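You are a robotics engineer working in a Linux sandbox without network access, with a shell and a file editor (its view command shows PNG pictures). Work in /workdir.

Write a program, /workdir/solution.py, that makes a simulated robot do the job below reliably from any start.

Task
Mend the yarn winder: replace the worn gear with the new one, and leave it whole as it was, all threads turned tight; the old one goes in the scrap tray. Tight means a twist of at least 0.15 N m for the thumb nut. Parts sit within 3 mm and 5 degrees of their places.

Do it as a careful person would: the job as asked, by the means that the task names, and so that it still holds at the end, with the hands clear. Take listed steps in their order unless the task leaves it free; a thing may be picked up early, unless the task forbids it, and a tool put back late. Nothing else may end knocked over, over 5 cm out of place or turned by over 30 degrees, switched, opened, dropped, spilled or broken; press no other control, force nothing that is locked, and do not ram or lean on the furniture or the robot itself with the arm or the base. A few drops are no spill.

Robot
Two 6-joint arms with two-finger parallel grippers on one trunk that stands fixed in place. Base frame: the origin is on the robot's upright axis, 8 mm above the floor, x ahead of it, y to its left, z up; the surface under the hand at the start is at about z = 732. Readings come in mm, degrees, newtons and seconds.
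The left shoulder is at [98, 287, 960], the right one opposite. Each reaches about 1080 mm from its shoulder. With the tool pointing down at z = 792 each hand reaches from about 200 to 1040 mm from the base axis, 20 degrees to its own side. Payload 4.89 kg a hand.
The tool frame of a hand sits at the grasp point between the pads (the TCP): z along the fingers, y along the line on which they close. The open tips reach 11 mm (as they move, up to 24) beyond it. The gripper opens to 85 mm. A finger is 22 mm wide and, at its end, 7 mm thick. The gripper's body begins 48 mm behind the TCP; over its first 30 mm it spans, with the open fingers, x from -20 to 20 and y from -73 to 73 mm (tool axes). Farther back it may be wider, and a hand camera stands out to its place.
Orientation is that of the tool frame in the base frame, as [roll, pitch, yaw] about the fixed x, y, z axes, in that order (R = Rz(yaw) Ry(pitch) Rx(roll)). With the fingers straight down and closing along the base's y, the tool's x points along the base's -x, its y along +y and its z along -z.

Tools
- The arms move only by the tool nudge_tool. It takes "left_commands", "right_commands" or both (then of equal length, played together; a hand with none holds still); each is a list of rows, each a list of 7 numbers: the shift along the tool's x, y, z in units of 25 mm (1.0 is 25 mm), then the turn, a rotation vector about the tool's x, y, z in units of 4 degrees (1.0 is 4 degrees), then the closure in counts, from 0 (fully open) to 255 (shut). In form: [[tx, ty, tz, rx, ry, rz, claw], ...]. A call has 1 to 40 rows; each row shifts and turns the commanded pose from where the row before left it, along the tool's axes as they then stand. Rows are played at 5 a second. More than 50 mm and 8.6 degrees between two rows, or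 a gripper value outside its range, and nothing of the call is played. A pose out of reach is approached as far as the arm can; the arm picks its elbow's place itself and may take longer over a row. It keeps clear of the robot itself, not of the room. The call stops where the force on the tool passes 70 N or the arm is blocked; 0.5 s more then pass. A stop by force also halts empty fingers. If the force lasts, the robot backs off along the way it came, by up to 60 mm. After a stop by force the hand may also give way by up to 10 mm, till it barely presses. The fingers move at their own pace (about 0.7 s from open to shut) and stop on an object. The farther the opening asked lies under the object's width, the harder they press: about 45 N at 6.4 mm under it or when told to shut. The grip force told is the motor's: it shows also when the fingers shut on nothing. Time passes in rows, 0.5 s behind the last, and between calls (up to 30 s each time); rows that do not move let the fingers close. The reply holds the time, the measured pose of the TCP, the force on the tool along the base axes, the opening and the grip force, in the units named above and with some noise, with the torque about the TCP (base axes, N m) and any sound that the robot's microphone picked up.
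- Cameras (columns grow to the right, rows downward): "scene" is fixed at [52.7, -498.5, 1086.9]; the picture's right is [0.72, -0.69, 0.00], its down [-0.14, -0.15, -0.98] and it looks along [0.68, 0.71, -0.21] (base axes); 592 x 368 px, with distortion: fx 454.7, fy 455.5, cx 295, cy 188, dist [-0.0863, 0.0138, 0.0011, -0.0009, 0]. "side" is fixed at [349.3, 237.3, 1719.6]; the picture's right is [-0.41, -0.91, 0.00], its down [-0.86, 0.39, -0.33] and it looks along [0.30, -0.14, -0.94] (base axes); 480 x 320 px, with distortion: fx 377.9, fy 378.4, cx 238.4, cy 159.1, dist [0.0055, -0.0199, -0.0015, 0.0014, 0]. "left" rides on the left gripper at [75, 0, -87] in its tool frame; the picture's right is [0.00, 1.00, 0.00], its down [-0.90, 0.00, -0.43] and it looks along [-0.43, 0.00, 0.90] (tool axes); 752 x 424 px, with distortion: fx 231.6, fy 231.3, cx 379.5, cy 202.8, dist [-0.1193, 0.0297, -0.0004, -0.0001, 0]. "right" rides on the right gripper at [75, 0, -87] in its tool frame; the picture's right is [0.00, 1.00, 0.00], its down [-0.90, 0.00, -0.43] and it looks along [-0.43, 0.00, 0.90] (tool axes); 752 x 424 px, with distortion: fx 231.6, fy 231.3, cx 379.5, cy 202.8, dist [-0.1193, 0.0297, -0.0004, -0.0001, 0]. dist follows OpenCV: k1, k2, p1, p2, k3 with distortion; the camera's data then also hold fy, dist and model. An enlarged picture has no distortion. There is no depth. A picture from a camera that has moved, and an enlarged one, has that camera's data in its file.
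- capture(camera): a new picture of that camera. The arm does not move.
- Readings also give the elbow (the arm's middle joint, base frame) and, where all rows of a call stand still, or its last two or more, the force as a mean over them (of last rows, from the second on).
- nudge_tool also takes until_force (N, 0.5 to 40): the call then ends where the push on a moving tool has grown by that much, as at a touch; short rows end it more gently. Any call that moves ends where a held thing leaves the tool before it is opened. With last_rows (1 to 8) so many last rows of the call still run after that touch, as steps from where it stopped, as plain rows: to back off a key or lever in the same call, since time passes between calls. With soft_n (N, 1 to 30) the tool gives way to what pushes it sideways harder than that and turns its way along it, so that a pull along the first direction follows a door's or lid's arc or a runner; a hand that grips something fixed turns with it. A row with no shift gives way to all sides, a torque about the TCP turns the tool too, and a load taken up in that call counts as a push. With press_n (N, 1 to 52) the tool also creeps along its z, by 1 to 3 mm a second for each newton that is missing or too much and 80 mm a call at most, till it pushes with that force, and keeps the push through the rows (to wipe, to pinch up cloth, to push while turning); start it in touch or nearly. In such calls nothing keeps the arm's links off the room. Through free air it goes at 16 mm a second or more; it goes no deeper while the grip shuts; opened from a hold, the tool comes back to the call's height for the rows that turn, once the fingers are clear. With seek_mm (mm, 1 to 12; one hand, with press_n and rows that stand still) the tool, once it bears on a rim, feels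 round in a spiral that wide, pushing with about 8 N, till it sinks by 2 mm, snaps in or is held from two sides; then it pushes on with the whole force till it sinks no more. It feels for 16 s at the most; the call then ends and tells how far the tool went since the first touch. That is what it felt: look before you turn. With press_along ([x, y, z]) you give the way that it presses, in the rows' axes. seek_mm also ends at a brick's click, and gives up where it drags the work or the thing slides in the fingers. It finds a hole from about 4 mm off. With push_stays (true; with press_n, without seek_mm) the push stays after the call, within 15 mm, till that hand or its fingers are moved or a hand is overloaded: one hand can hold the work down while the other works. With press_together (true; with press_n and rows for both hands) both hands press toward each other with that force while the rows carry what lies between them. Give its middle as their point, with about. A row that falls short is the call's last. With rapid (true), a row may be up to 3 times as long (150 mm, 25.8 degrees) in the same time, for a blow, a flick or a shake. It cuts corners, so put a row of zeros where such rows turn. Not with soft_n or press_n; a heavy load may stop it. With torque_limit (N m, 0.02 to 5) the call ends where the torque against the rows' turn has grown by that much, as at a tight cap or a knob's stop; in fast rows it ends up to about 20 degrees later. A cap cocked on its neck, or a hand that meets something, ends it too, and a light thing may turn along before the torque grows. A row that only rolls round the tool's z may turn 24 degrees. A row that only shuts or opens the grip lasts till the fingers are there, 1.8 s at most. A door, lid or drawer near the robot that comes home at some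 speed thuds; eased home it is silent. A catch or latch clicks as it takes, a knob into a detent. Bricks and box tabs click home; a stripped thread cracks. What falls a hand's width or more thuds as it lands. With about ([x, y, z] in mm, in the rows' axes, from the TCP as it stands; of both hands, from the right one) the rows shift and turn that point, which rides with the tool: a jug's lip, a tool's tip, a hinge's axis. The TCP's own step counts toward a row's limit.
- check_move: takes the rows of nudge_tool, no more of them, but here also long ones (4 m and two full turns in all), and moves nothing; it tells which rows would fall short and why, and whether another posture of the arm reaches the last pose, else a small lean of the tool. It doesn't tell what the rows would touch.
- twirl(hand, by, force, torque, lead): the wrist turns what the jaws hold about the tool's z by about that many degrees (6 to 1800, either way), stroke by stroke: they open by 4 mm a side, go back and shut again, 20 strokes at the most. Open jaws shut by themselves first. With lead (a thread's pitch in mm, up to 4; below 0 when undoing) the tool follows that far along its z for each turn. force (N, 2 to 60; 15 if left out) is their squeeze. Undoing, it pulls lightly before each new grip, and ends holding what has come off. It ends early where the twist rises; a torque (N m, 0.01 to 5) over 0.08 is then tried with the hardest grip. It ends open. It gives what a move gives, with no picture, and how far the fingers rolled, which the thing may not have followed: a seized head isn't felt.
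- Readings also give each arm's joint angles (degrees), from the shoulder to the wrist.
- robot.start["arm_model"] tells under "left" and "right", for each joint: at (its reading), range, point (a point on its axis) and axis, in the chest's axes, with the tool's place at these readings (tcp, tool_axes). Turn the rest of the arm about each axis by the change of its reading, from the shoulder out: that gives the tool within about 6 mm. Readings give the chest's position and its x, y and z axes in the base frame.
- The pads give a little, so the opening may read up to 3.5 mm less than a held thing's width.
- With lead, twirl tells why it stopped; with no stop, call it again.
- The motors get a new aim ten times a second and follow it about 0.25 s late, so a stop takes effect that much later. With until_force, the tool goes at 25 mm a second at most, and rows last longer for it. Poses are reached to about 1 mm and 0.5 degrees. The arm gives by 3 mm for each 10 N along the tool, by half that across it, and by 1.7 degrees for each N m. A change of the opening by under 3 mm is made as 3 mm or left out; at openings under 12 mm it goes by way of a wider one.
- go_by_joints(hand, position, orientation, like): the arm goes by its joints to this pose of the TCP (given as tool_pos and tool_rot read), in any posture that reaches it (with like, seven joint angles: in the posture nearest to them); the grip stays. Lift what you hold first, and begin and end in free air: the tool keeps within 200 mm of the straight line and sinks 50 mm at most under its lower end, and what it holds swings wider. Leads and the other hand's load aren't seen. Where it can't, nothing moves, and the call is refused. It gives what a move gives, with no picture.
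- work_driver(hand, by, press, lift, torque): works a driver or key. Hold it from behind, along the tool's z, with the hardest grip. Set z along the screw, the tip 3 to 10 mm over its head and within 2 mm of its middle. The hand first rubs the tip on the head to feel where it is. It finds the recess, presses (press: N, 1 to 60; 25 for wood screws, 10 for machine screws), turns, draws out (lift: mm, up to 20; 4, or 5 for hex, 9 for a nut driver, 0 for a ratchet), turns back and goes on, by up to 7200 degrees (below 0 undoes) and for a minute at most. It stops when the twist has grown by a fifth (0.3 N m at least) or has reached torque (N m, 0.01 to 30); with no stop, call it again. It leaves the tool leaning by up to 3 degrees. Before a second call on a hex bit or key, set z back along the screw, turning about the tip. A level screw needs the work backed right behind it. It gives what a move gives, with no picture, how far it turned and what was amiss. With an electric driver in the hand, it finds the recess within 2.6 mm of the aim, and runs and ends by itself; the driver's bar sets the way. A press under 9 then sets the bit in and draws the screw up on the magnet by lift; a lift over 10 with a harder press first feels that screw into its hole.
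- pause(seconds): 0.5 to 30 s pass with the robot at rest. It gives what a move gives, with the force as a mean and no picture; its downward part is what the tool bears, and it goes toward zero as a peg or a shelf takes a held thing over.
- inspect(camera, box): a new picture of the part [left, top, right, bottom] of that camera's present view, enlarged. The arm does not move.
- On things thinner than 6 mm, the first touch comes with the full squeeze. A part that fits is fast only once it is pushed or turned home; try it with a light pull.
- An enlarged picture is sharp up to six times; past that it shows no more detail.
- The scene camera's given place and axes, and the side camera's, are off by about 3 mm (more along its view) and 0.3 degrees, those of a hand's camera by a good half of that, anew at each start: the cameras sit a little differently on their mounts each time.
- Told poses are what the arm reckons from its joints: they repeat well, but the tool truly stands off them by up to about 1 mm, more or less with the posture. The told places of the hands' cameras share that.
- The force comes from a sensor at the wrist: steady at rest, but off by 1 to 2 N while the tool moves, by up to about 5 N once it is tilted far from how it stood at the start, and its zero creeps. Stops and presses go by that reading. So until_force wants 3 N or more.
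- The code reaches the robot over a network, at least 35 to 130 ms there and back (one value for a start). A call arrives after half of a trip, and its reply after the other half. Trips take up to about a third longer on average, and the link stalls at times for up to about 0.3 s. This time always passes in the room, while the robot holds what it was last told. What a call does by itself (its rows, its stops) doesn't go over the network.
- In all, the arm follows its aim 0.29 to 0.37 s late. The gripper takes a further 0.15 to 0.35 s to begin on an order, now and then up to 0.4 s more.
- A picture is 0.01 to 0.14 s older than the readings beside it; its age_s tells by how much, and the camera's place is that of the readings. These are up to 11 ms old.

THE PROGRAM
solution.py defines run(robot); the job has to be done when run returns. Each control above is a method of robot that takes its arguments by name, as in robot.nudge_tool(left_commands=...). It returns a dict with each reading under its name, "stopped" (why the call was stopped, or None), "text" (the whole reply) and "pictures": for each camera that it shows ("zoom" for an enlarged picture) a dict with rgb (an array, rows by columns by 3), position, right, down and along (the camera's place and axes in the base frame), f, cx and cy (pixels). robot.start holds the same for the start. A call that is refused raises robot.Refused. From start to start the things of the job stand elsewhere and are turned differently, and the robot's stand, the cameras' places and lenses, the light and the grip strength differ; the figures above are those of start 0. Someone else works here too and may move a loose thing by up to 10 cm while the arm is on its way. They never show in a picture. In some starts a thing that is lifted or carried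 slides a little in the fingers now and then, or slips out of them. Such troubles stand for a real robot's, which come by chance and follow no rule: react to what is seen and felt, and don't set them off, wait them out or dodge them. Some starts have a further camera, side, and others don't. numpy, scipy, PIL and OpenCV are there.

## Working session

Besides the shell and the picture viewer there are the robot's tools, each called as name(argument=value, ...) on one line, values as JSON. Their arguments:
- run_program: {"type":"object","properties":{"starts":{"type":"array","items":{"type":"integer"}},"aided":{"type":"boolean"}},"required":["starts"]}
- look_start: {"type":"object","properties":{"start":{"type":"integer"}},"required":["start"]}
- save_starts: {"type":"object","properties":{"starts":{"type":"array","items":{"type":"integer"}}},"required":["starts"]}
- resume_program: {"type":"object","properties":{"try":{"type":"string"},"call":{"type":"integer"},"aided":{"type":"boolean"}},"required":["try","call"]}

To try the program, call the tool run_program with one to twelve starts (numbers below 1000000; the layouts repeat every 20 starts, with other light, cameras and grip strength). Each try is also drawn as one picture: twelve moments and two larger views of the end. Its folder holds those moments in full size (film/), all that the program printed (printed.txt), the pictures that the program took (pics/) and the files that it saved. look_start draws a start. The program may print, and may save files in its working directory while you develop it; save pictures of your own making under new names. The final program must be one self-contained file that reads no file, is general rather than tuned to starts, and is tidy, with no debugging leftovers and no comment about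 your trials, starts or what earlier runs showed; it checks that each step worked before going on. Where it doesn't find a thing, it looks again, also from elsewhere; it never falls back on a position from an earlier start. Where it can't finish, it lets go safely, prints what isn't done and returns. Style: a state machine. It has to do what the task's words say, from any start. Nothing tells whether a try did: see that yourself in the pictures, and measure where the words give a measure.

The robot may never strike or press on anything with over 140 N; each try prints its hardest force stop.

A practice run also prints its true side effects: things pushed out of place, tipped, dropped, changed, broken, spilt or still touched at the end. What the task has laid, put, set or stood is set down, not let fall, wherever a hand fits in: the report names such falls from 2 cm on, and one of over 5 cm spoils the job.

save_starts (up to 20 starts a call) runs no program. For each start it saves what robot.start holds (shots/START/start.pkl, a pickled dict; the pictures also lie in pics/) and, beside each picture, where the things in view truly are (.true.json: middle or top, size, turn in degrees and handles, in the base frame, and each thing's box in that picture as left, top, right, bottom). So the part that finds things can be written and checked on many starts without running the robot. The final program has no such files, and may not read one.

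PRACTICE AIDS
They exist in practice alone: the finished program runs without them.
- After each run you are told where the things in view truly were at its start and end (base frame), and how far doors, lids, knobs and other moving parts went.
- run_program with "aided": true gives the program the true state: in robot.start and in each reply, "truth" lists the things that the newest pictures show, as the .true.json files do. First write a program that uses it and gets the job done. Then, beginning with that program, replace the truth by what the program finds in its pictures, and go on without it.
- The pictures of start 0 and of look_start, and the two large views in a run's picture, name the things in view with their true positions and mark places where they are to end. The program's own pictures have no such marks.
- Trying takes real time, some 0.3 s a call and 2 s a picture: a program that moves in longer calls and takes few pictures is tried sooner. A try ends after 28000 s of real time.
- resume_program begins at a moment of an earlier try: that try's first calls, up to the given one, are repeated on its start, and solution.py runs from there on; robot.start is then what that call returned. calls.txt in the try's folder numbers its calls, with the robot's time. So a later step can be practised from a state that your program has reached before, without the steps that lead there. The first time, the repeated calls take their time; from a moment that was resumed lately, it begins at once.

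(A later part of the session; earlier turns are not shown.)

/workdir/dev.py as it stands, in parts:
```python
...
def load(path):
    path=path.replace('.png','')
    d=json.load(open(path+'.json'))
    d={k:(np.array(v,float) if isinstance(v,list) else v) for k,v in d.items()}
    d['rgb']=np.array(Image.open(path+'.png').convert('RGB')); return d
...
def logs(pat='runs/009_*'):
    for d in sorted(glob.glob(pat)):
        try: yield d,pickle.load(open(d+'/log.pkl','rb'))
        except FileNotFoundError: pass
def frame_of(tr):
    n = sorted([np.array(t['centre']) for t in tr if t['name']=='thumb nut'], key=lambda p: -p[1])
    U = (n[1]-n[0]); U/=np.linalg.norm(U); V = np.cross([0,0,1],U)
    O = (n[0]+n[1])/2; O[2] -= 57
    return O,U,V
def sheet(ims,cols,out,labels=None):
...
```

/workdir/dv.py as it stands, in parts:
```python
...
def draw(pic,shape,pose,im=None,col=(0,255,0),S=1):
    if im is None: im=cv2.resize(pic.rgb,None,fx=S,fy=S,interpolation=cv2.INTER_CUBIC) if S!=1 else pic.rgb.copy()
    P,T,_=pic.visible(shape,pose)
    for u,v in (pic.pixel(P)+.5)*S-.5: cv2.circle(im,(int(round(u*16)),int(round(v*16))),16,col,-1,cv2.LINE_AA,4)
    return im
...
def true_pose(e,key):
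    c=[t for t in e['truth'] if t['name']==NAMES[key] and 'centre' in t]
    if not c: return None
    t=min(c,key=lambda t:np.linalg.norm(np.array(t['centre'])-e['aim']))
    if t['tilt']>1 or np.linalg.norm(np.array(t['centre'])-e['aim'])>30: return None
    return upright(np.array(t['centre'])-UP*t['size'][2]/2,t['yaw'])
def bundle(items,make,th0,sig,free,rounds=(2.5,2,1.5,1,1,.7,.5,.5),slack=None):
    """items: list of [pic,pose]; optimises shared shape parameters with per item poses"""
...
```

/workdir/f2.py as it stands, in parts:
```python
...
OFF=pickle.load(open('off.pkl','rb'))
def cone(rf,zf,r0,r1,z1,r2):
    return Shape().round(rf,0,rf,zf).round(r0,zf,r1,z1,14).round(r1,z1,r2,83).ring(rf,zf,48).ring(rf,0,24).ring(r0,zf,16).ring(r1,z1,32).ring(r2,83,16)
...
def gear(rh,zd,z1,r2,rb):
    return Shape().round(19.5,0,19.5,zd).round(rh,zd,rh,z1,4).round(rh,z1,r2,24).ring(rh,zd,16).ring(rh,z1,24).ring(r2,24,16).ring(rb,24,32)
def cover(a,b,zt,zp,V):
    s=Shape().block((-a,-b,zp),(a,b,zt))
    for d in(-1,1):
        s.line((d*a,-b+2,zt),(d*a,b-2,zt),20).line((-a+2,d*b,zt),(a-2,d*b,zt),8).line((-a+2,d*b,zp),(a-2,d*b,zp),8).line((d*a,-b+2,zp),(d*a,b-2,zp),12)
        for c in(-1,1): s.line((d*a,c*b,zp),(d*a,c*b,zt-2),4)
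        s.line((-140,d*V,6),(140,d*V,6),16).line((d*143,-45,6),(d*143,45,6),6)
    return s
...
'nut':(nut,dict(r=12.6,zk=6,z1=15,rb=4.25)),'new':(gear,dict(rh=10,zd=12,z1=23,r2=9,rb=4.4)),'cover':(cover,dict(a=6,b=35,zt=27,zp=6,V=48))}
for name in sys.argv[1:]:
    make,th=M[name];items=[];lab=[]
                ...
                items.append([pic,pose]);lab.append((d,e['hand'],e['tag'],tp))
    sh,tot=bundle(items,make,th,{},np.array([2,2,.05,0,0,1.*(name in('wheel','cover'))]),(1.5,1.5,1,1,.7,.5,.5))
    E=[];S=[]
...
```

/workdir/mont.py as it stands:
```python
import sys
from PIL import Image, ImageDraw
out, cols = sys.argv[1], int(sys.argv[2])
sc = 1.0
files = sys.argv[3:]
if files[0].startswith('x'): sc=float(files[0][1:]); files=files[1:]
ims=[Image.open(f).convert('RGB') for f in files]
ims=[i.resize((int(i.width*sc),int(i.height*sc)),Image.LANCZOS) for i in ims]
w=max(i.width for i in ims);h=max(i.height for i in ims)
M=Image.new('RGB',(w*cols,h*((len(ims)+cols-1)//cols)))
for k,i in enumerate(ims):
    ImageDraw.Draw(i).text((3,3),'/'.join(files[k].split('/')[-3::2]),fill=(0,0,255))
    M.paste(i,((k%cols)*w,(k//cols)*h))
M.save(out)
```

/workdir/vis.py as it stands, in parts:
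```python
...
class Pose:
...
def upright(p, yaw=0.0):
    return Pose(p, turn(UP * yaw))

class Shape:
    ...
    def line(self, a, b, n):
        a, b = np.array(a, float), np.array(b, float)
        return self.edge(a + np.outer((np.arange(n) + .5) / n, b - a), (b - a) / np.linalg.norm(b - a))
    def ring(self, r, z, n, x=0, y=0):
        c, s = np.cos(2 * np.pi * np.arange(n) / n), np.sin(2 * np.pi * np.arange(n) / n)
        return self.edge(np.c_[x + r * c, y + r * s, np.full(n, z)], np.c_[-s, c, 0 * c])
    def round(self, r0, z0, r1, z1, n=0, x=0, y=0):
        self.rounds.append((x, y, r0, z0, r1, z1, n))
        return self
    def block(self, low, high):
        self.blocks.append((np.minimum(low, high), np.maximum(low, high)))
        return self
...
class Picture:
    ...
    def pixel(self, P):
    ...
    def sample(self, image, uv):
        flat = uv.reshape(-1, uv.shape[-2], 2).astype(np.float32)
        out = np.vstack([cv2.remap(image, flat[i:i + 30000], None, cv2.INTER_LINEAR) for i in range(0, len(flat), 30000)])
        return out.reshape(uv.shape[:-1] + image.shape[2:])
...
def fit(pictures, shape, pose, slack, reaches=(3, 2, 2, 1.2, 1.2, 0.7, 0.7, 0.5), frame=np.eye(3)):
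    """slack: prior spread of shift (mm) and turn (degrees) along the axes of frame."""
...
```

View /workdir/pics/a.png

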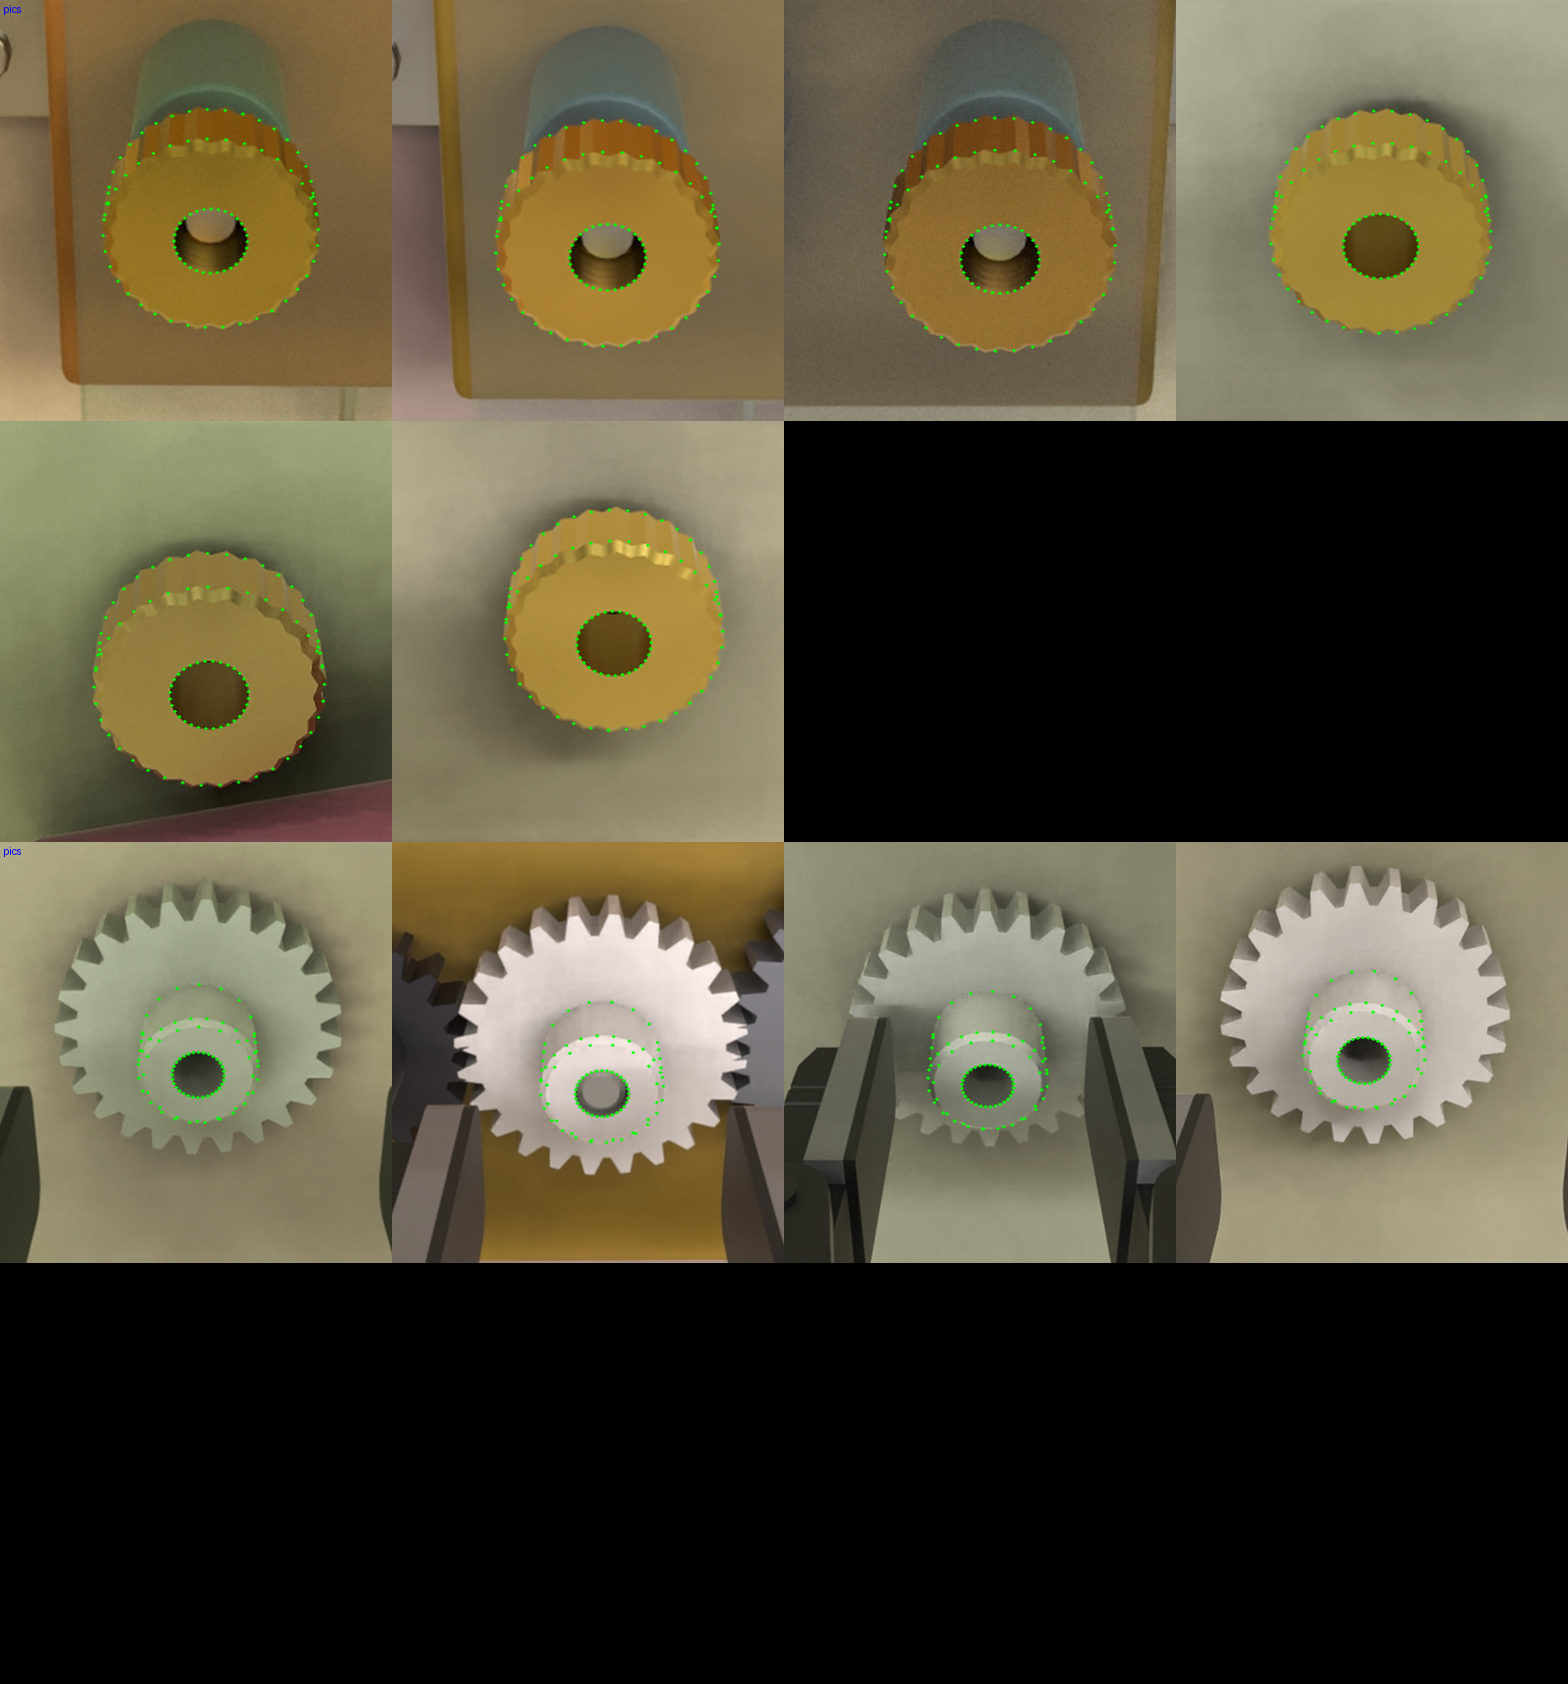

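View /workdir/pics/b.png

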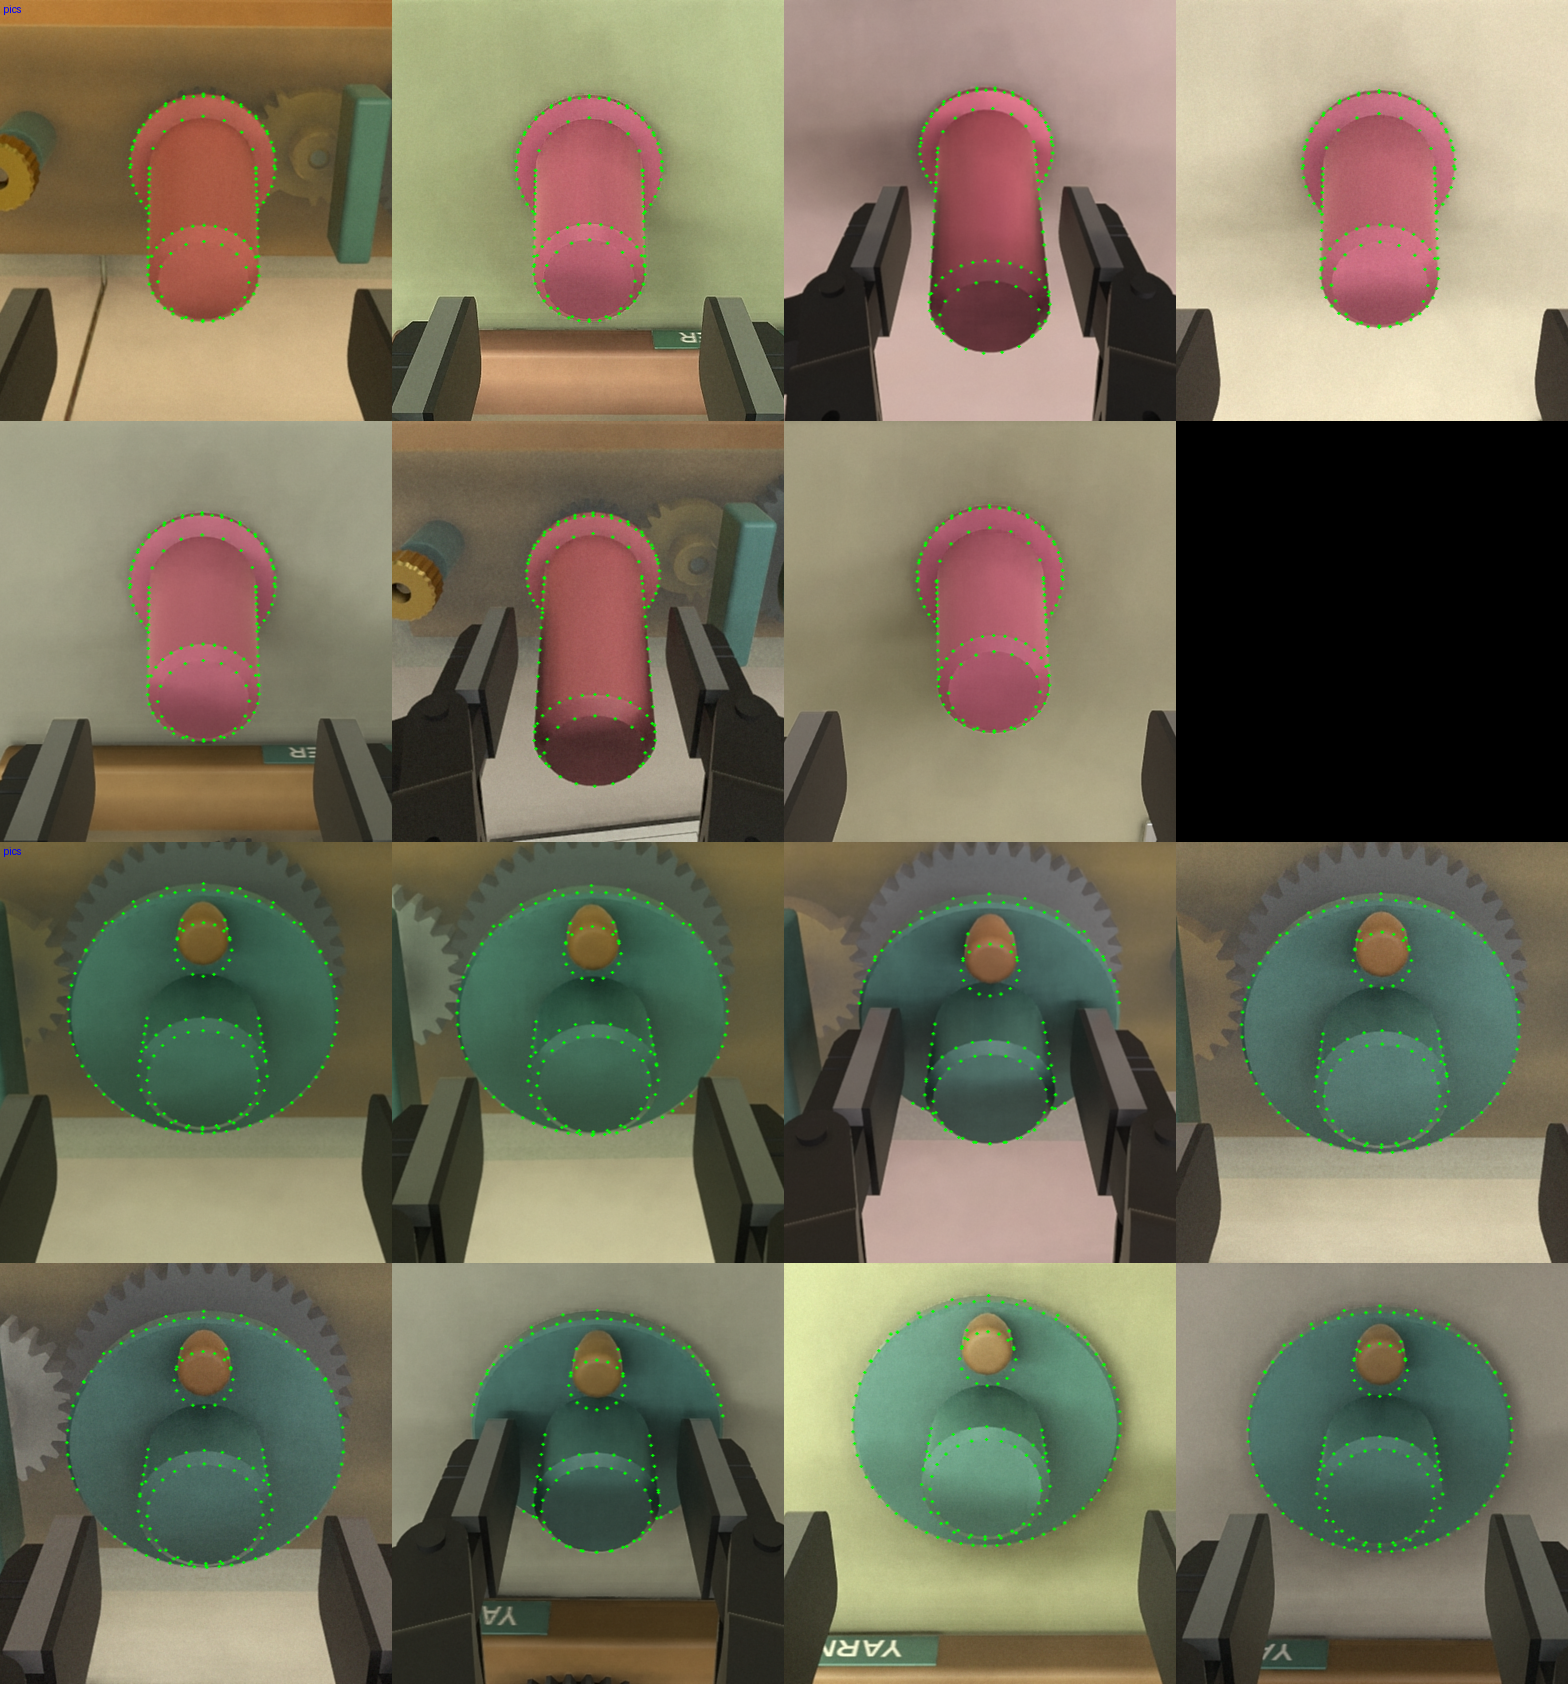

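```bash
cd /workdir && cat > s1.py <<'E'
from dv import *
import sys; sys.argv=['']; exec(open('f2.py').read())
for s in range(20):
    T=[]
    for f in glob.glob(f'shots/{s}/pics/*.true.json'): T+=json.load(open(f))['things']
    D={}
    for t in T:
        if 'centre' in t: D[t['name'],tuple(t['centre'])]=t
    T=list(D.values());O,U,V=frame_of(T)
    print(s,O,round(np.degrees(np.arctan2(V[1],V[0]))),[(t['name'][:7],int((t['centre']-O)@U),int((t['centre']-O)@V)) for t in T if t['name'] not in('thumb nut','large gear','small gear','worn gear','gear cover','hand wheel','winding cone','scrap tray')])
d='runs/009_start13';L=pickle.load(open(d+'/log.pkl','rb'))
def P_(e): return Picture(e['pic'],Pose(e['p'],e['R']),e['w'],OFF[d,e['hand']])
def rect(pic,pose,z,hx,hy,S):
    x,y=np.meshgrid(np.arange(-hx*S,hx*S+1)/S,-np.arange(-hy*S,hy*S+1)/S)
    im=cv2.remap(pic.rgb,pic.pixel(pose(np.dstack([x,y,x*0+z]))).astype(np.float32),None,cv2.INTER_CUBIC)
    k=5 if S>5 else 10
    m=(abs(x/k-np.round(x/k))<1.1/S/k)&(abs(y/k-np.round(y/k))<1.1/S/k);im[m]=(0,0,255);return im
ims=[]
for i,k in((31,'new'),(26,'worn')):
    e=L[i];pic=P_(e);pose,_=fit([pic],gear(10,10,23,9,4.3),true_pose(e,k),(3,3,1,0,0,0));ims.append(rect(pic,pose,10,25,25,12))
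    a=np.linspace(0,2*np.pi,720,endpoint=False);s=pic.sample(pic.lab,pic.pixel(pose(np.c_[22*np.cos(a),22*np.sin(a),10+0*a])))[:,0]
    F=np.fft.rfft(s);n=15+abs(F)[15:40].argmax();print(k,n,np.degrees(np.angle(F[n]))/n)
sheet(ims,2,'pics/a.png')
O,U,V=frame_of(L[2]['truth']);W=upright(O,np.degrees(np.arctan2(U[1],U[0])))
sheet([rect(P_(L[2]),W,18,170,70,4),L[29]['pic']['rgb'],np.hstack([L[28]['pic']['rgb'],L[30]['pic']['rgb']])],1,'pics/b.png')
E
python3 s1.py
```

```text
0 [642. 109. 732.] 1 [('new gea', -226, 42)]
1 [598.  -41.5 745. ] -4 [('new gea', -244, 170)]
2 [643.  58. 735.] 8 [('new gea', -304, 74), ('clipboa', -539, 288)]
3 [665.5  88.  743. ] 1 [('new gea', -285, 99)]
4 [765.5   4.5 737. ] -13 [('new gea', -255, -22)]
5 [704.  29. 749.] 8 [('new gea', -170, 78)]
6 [686.5  38.  747. ] 2 [('new gea', -288, -59)]
7 [762.  60. 733.] 13 [('new gea', -213, -60)]
8 [586.5  34.  743. ] 4 [('new gea', -214, 78), ('leaflet', -23, 285)]
9 [778.   63.5 732. ] -12 [('new gea', 19, -156)]
10 [ 730.5 -143.5  738. ] -5 [('new gea', -209, 102)]
11 [702. 100. 730.] 7 [('new gea', -359, -38)]
12 [635.5 112.5 734. ] 2 [('new gea', -22, 137)]
13 [ 708. -170.  744.] -9 [('new gea', -233, 33)]
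14 [675.   65.5 746. ] 3 [('new gea', -287, 0), ('leaflet', -17, 263)]
15 [669.   38.5 739. ] -5 [('new gea', -245, 88)]
16 [ 625.5 -110.   739. ] -8 [('new gea', -298, -60)]
17 [ 683. -153.  733.] -13 [('new gea', 116, -117), ('leaflet', -45, 236)]
18 [715.5  30.  740. ] 8 [('new gea', -230, 29)]
19 [643.  -39.5 736. ] -6 [('new gea', -128, 129), ('leaflet', 15, 315)]
new 24 -5.8333479563395185
worn 24 -5.307443618774414
```

View /workdir/pics/a.png

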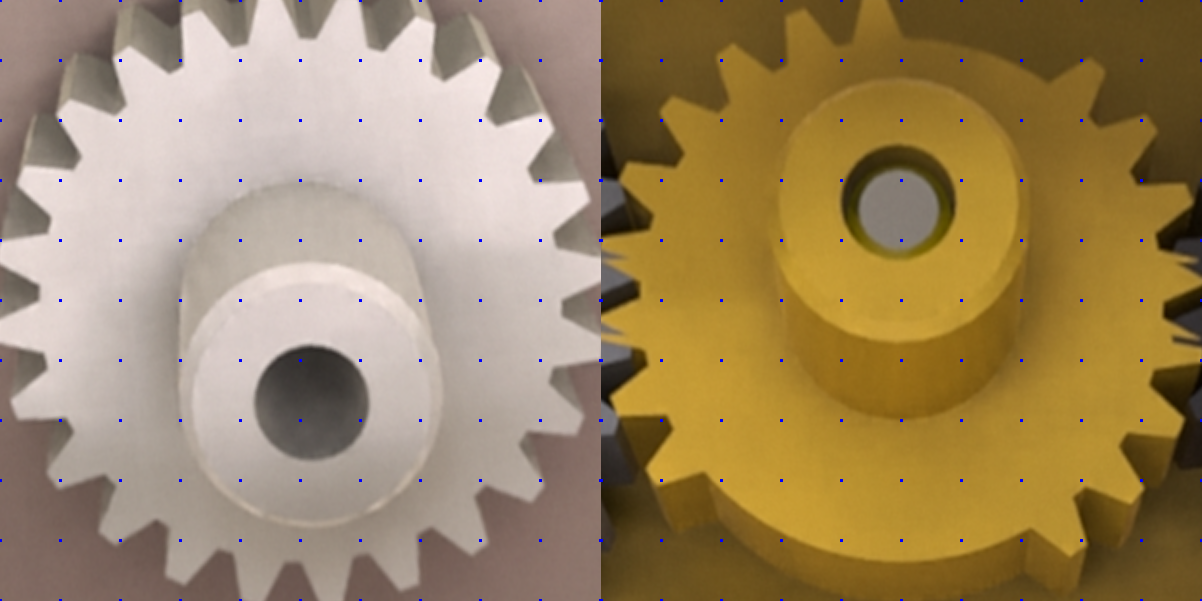

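View /workdir/pics/b.png

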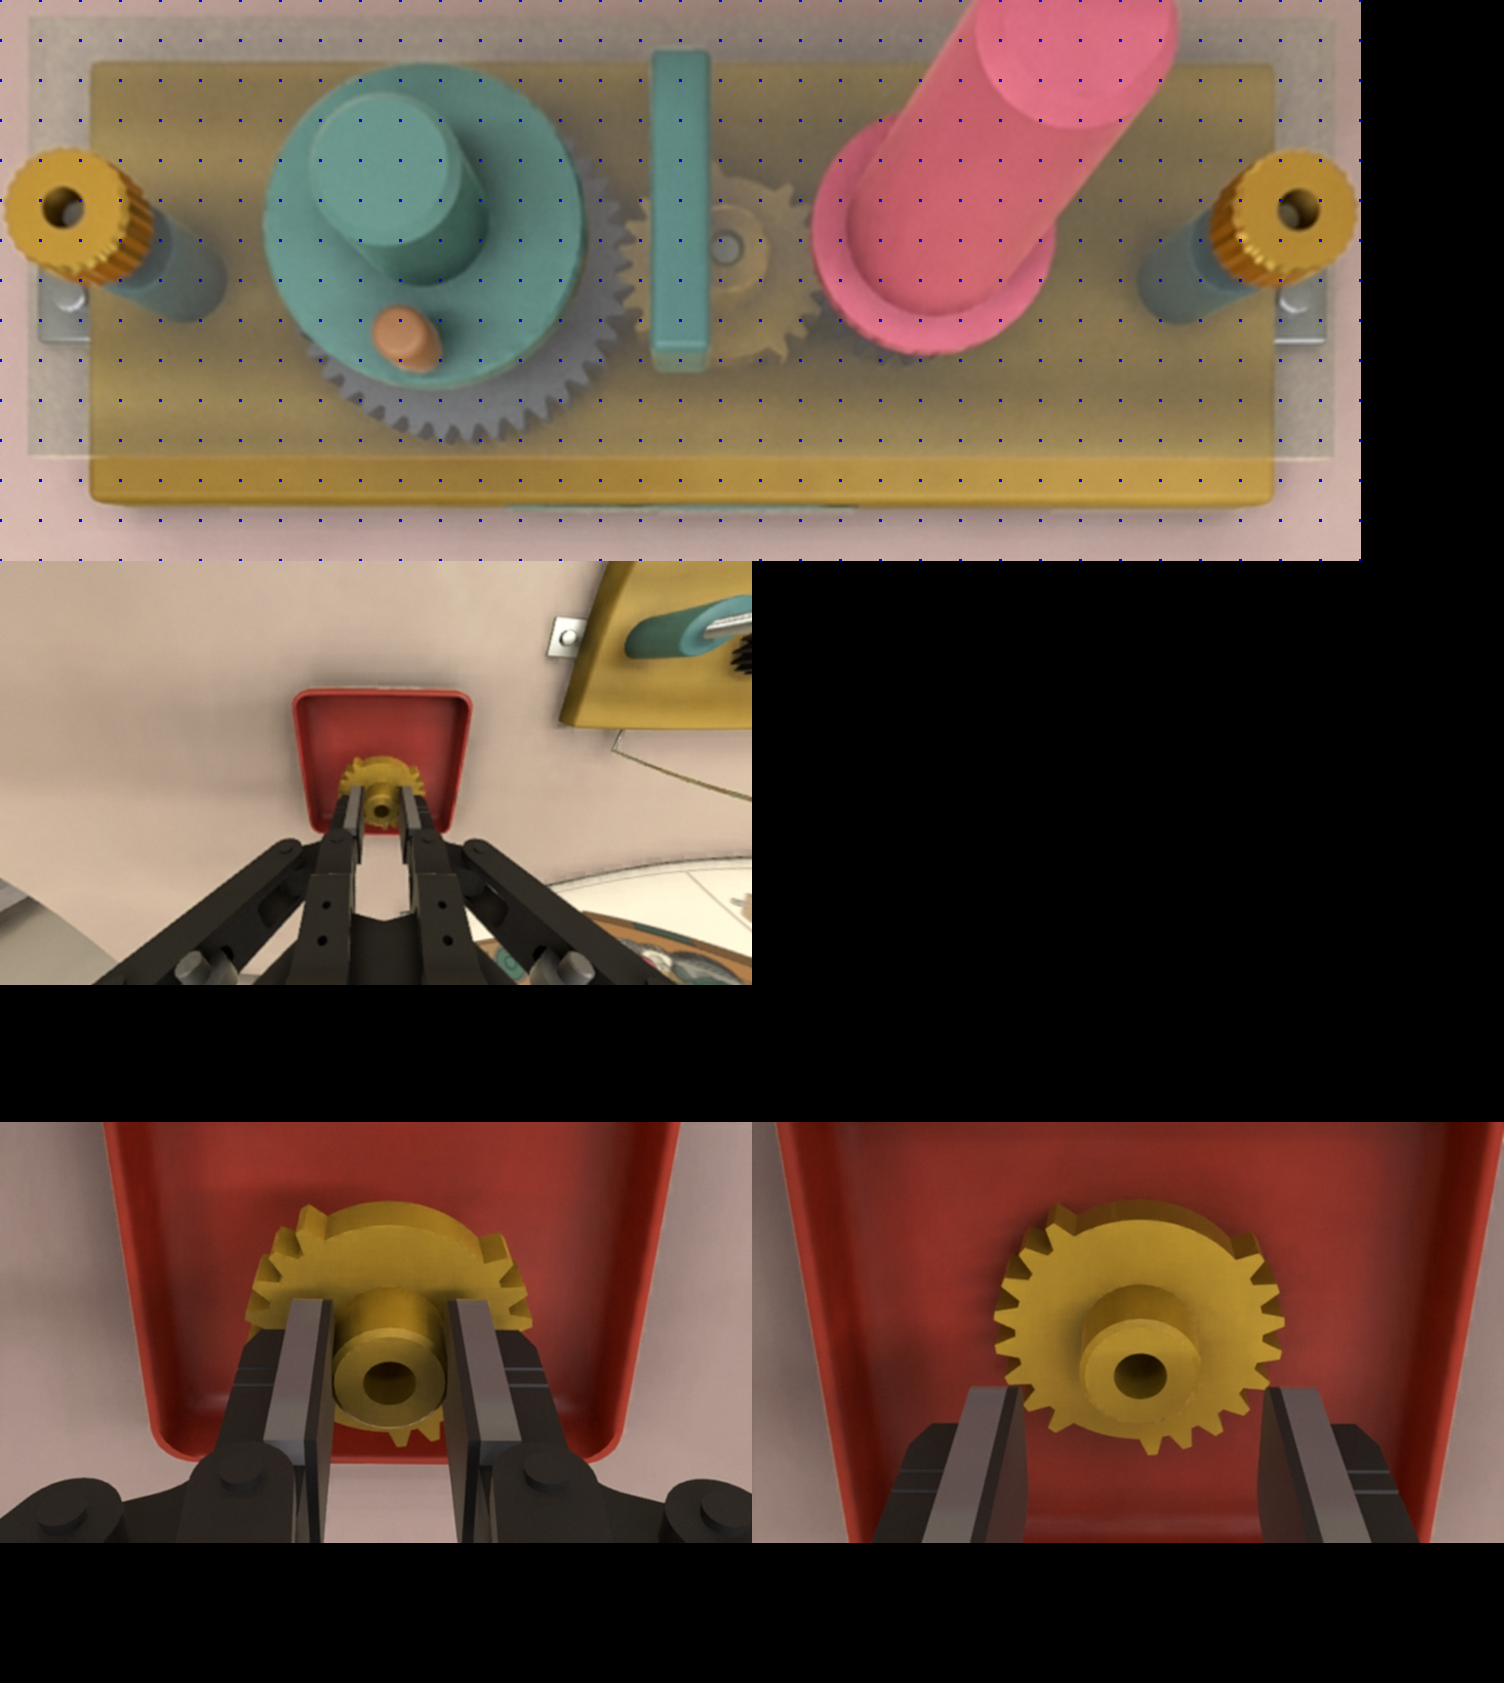

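```bash
cd /workdir && cat > f3.py <<'E'
import sys; names=sys.argv[1:]; sys.argv=['']; src=open('f2.py').read(); exec(src)
def polar(r,a,z): return (r*np.cos(np.radians(a)),r*np.sin(np.radians(a)),z)
def gear2(r0,r1,a0,a1,ph,zf):
    s=gear(10,10,23,9,4.3).round(21.5,0,21.5,10)
    for k in range(24):
        for d in(-1,1): s.line(polar(r0,15*k+ph+d*a0,10),polar(r1,15*k+ph+d*a1,10),2)
        s.line(polar(r1,15*k+ph-a1,10),polar(r1,15*k+ph+a1,10),1)
    return s
def wheel2(yp,r0,r1,z1,r2,z2,zb):
    return Shape().round(34,0,34,7).round(14,8,14,34,6).round(14,34,12,36).ring(33.85,6.8,64).ring(14,zb,16).ring(14,34,24).ring(12,36,24).round(r0,8,r1,z1,3,0,yp).round(r1,z1,r2,z2,2,0,yp).ring(r2,z2,16,0,yp).ring(r0,8,16,0,yp)
def cover2(a,b,zt,zn,bn,V,Uu):
    s=Shape().block((-a,-b,6),(a,b,zt))
    for d in(-1,1):
        s.line((d*a,-b+2,zt),(d*a,b-2,zt),20).line((-a+2,d*35,6),(a-2,d*35,6),8).line((d*6,-b+2,6),(d*6,b-2,6),12)
        for c in(-1,1): s.line((d*a,c*34,7),(d*a,c*34,zt-2),4)
        s.line((-140,d*V,6),(140,d*V,6),16).line((d*Uu,-45,6),(d*Uu,45,6),6)
    return s.line((-a+2,b,zt),(a-2,b,zt),8).line((-a+2,-bn,zn),(a-2,-bn,zn),8)
M={'new':(gear2,dict(r0=21.7,r1=26,a0=6.3,a1=1.5,ph=5.5,zf=0)),'wheel':(wheel2,dict(yp=-26,r0=4,r1=6,z1=18,r2=5,z2=24,zb=8)),'cover':(cover2,dict(a=5.95,b=34.6,zt=27.5,zn=27.6,bn=34.6,V=48,Uu=143))}
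M['worn']=M['new']
sys.argv=['']+names
exec(src[src.index('for name in sys.argv'):].replace("(1.5,1.5,1,1,.7,.5,.5)","(2,2,1.5,1.5,1,1,1,.7,.7,.5,.5,.5)"))
E
python3 f3.py new worn wheel cover | grep -v runs/; python3 mont.py pics/a.png 1 pics/wheel.png pics/cover.png; ls runs/00[2-8]*/pics | head -100
```

```text
{'r0': 21.46, 'r1': 25.57, 'a0': 6.1, 'a1': 1.94, 'ph': 5.59, 'zf': 0.0} score [0.87 0.92 0.95]
new 18 mean [ 0.1  -0.24  0.26] sd [0.63 0.55 0.61] score [0.88 0.92 0.95]
{'r0': 21.49, 'r1': 25.63, 'a0': 6.13, 'a1': 1.98, 'ph': 5.53, 'zf': 0.0} score [0.72 0.73 0.76]
worn 18 mean [-0.17  0.05 -0.06] sd [0.54 0.44 0.46] score [0.72 0.73 0.76]
{'yp': -27.08, 'r0': 4.26, 'r1': 5.69, 'z1': 16.19, 'r2': 5.33, 'z2': 23.78, 'zb': 9.18} score [0.68 0.82 0.89]
wheel 42 mean [0.07 0.02 0.13] sd [0.69 0.47 0.42] score [0.65 0.85 0.9 ]
{'a': 5.95, 'b': 33.06, 'zt': 24.22, 'zn': 23.11, 'bn': 34.52, 'V': 47.88, 'Uu': 142.24} score [0.54 0.64 0.72]
cover 34 mean [ 0.33 -0.08  0.17] sd [0.74 0.49 0.81] score [0.68 0.69 0.72]
runs/002_start0/pics:
000_left.json
000_left.png
000_right.json
000_right.png
000_scene.json
000_scene.png
000_side.json
000_side.png
002_left.json
002_left.png
003_zoom.json
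003_zoom.png
005_left.json
005_left.png
006_zoom.json
006_zoom.png
007_zoom.json
007_zoom.png
010_zoom.json
010_zoom.png
011_zoom.json
011_zoom.png
012_zoom.json
012_zoom.png

runs/003_start0/pics:
000_left.json
000_left.png
000_right.json
000_right.png
000_scene.json
000_scene.png
000_side.json
000_side.png
001_zoom.json
001_zoom.png
002_zoom.json
002_zoom.png
003_zoom.json
003_zoom.png
004_zoom.json
004_zoom.png
005_zoom.json
005_zoom.png
006_zoom.json
006_zoom.png
009_left.json
009_left.png
010_zoom.json
010_zoom.png
011_zoom.json
011_zoom.png
012_zoom.json
012_zoom.png
013_zoom.json
013_zoom.png
014_zoom.json
014_zoom.png
017_left.json
017_left.png
018_zoom.json
018_zoom.png

runs/004_start0/pics:
000_left.json
000_left.png
000_right.json
000_right.png
000_scene.json
000_scene.png
000_side.json
000_side.png
017_left.json
017_left.png
018_zoom.json
018_zoom.png
041_left.json
041_left.png
042_zoom.json
042_zoom.png
052_left.json
052_left.png
053_zoom.json
053_zoom.png
054_left.json
054_left.png
055_zoom.json
055_zoom.png
061_left.json
061_left.png
062_zoom.json
062_zoom.png

runs/005_start0/pics:
063_zoom.json
063_zoom.png
067_left.json
067_left.png
068_zoom.json
```

View /workdir/pics/a.png

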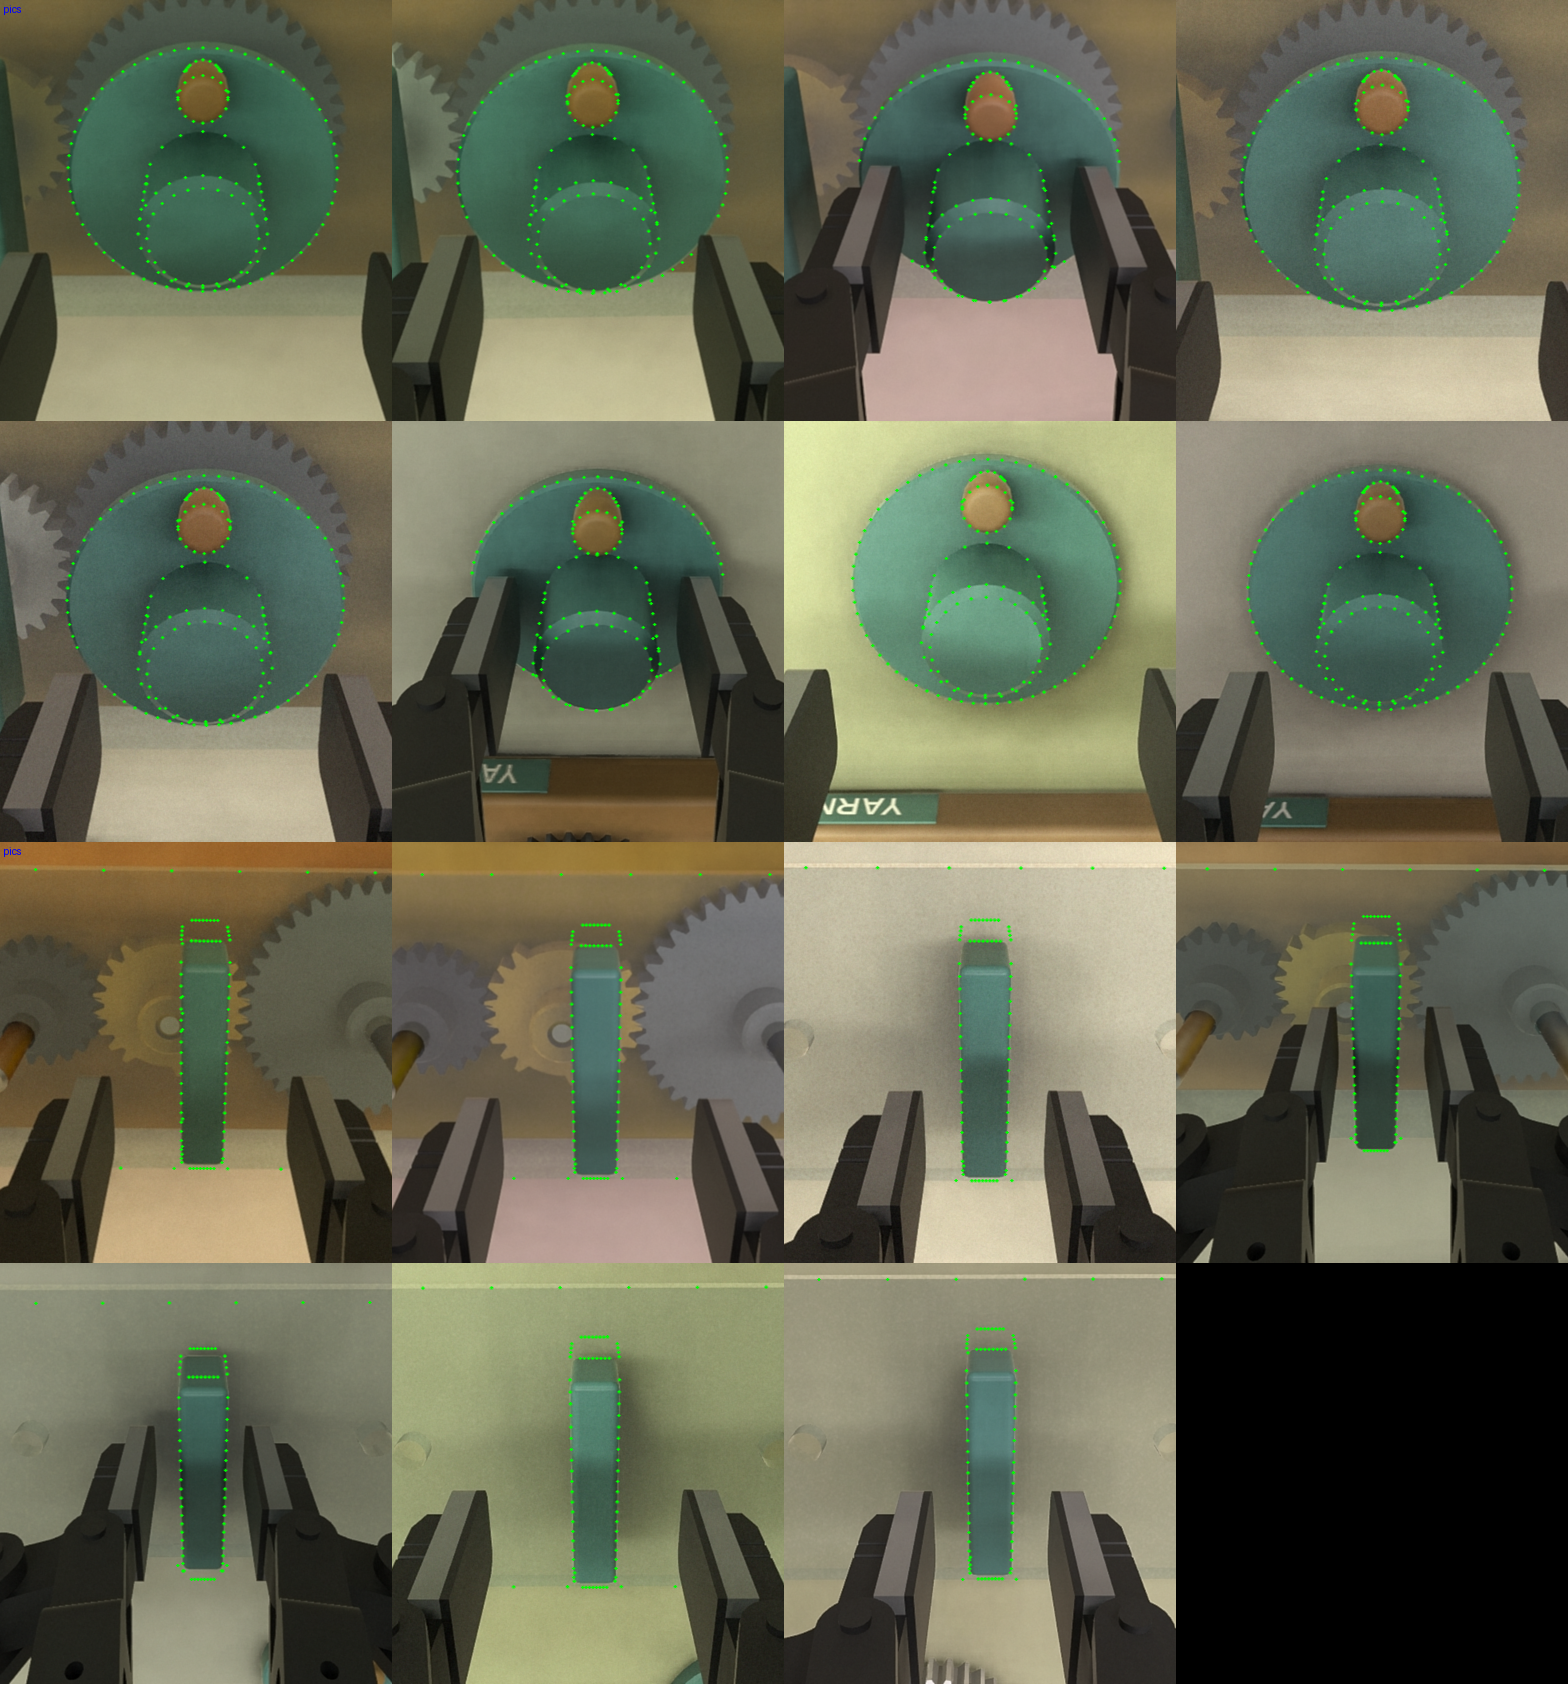

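```bash
cd /workdir && sed -i 's/d\*35,6/d*30,6/g; s/c\*34,/c*29.3,/g; s/b=34.6,zt=27.5,zn=27.6,bn=34.6/b=29.6,zt=27.5,zn=27,bn=29.9/' f3.py && python3 f3.py cover | grep -v runs/
cat > f4.py <<'E'
exec(open('f3.py').read().split("M={'new'")[0])
CONE=cone(26.1,3,19.1,13.7,79.7,11);WHEEL=wheel2(-27,4.3,5.7,16.2,5.3,23.8,9.1);NUT=nut(12.78,6.37,14.85,4.33);COVER=cover2(5.95,29.6,27.5,27,29.9,48,143);GEAR=gear2(21.5,25.6,6.1,1.95,5.55,0)
def base(a,b,z,bn,zn,rp):
    s=Shape().block((-148,-55,0),(148,55,17))
    for d in(-1,1):
        s.line((d*a,-50,z),(d*a,50,z),16).round(rp,18,rp,42,4,d*125).ring(rp,18,16,d*125)
    return s.line((-143,b,z),(143,b,z),40).line((-143,-bn,zn),(143,-bn,zn),40)
def whole(a,b,z,bn,zn,rp,un,uw,uc,zw,zc,zn_):
    return base(a,b,z,bn,zn,rp).add(CONE,np.array([uc,0,zc])).add(WHEEL,np.array([uw,0,zw])).add(NUT,np.array([un,0,zn_])).add(NUT,np.array([-un,0,zn_])).add(COVER,np.array([0,0,43]))
def bare(rs,zs,rt,u1,u2,ug):
    s=base(148,55,17,55,16,11).add(GEAR,np.array([ug,0,18]))
    for u in(u1,u2): s.round(4,42,4,73,6,u).ring(rs,zs,16,u).ring(rt,74,16,u).ring(10,41,16,u).round(10,28,10,41,3,u)
    return s
def tray(a,z,ai,zi):
    s=Shape()
    for d in(-1,1):
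        for q,h in((a,z),(ai,zi)): s.line((d*q,-45,h),(d*q,45,h),16).line((-45,d*q,h),(45,d*q,h),16)
    return s
I={'w':[],'b':[],'t':[]}
for d,L in logs():
    O,U,V=frame_of(L[2]['truth']);W=upright(O,np.degrees(np.arctan2(U[1],U[0])))
    for i,e in enumerate(L):
        mk=lambda: Picture(e['pic'],Pose(e['p'],e['R']),e['w'],OFF[d,e['hand']])
        if e['tag'] in('winder','fingers'): I['w'].append([mk(),W])
        if e['tag'] in('hover worn','down worn'): I['b'].append([mk(),W])
        if e['tag'] in('winder','placed worn','held worn') or (e['tag']=='wide' and L[i-1]['tag']=='held worn'): I['t'].append([mk(),W@Pose((280,90,0))])
ims=[]
for k,mk,th in(('w',whole,dict(a=148,b=55,z=17,bn=55,zn=16,rp=11,un=125,uw=-54,uc=54,zw=50,zc=50,zn_=49)),('b',bare,dict(rs=4,zs=73,rt=3,u1=-54,u2=54,ug=10)),('t',tray,dict(a=55,z=21,ai=51,zi=22))):
    sh,tot=bundle(I[k],mk,th,{},np.array([2,2,.1,0,0,1]));print(tot.mean(0).round(2),tot.std(0).round(2))
    ims+=[draw(p,sh,q) for p,q in I[k][2:4]]
sheet(ims,2,'pics/a.png')
E
python3 f4.py; python3 -c "
from PIL import Image
Image.open('pics/cover.png').crop((0,0,1568,421)).save('pics/b.png')"
```

```text
{'a': 5.82, 'b': 29.01, 'zt': 26.74, 'zn': 25.75, 'bn': 30.12, 'V': 48.6, 'Uu': 142.54} score [0.78 0.86 0.91]
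cover 34 mean [-0.48 -0.06 -0.03] sd [0.72 0.49 0.37] score [0.77 0.87 0.92]
{'a': 149.42, 'b': 55.47, 'z': 16.32, 'bn': 56.67, 'zn': 17.73, 'rp': 10.82, 'un': 124.95, 'uw': -54.06, 'uc': 53.96, 'zw': 49.81, 'zc': 50.08, 'zn_': 48.7} score [0.74 0.83 0.87]
[ 0.16 -0.23 -0.03  0.    0.   -0.05] [0.89 0.61 0.12 0.   0.   0.14]
{'rs': 3.97, 'zs': 73.85, 'rt': 2.91, 'u1': -53.62, 'u2': 54.1, 'ug': 10.18} score [0.37 0.37 0.73]
[ 0.32  0.14  0.01  0.    0.   -0.07] [0.5  0.22 0.02 0.   0.   0.13]
{'a': 54.81, 'z': 21.12, 'ai': 52.35, 'zi': 21.5} score [0.53 0.6  0.73]
[ 0.16 -0.01 -0.    0.    0.   -0.06] [0.7  0.68 0.03 0.   0.   0.13]
```

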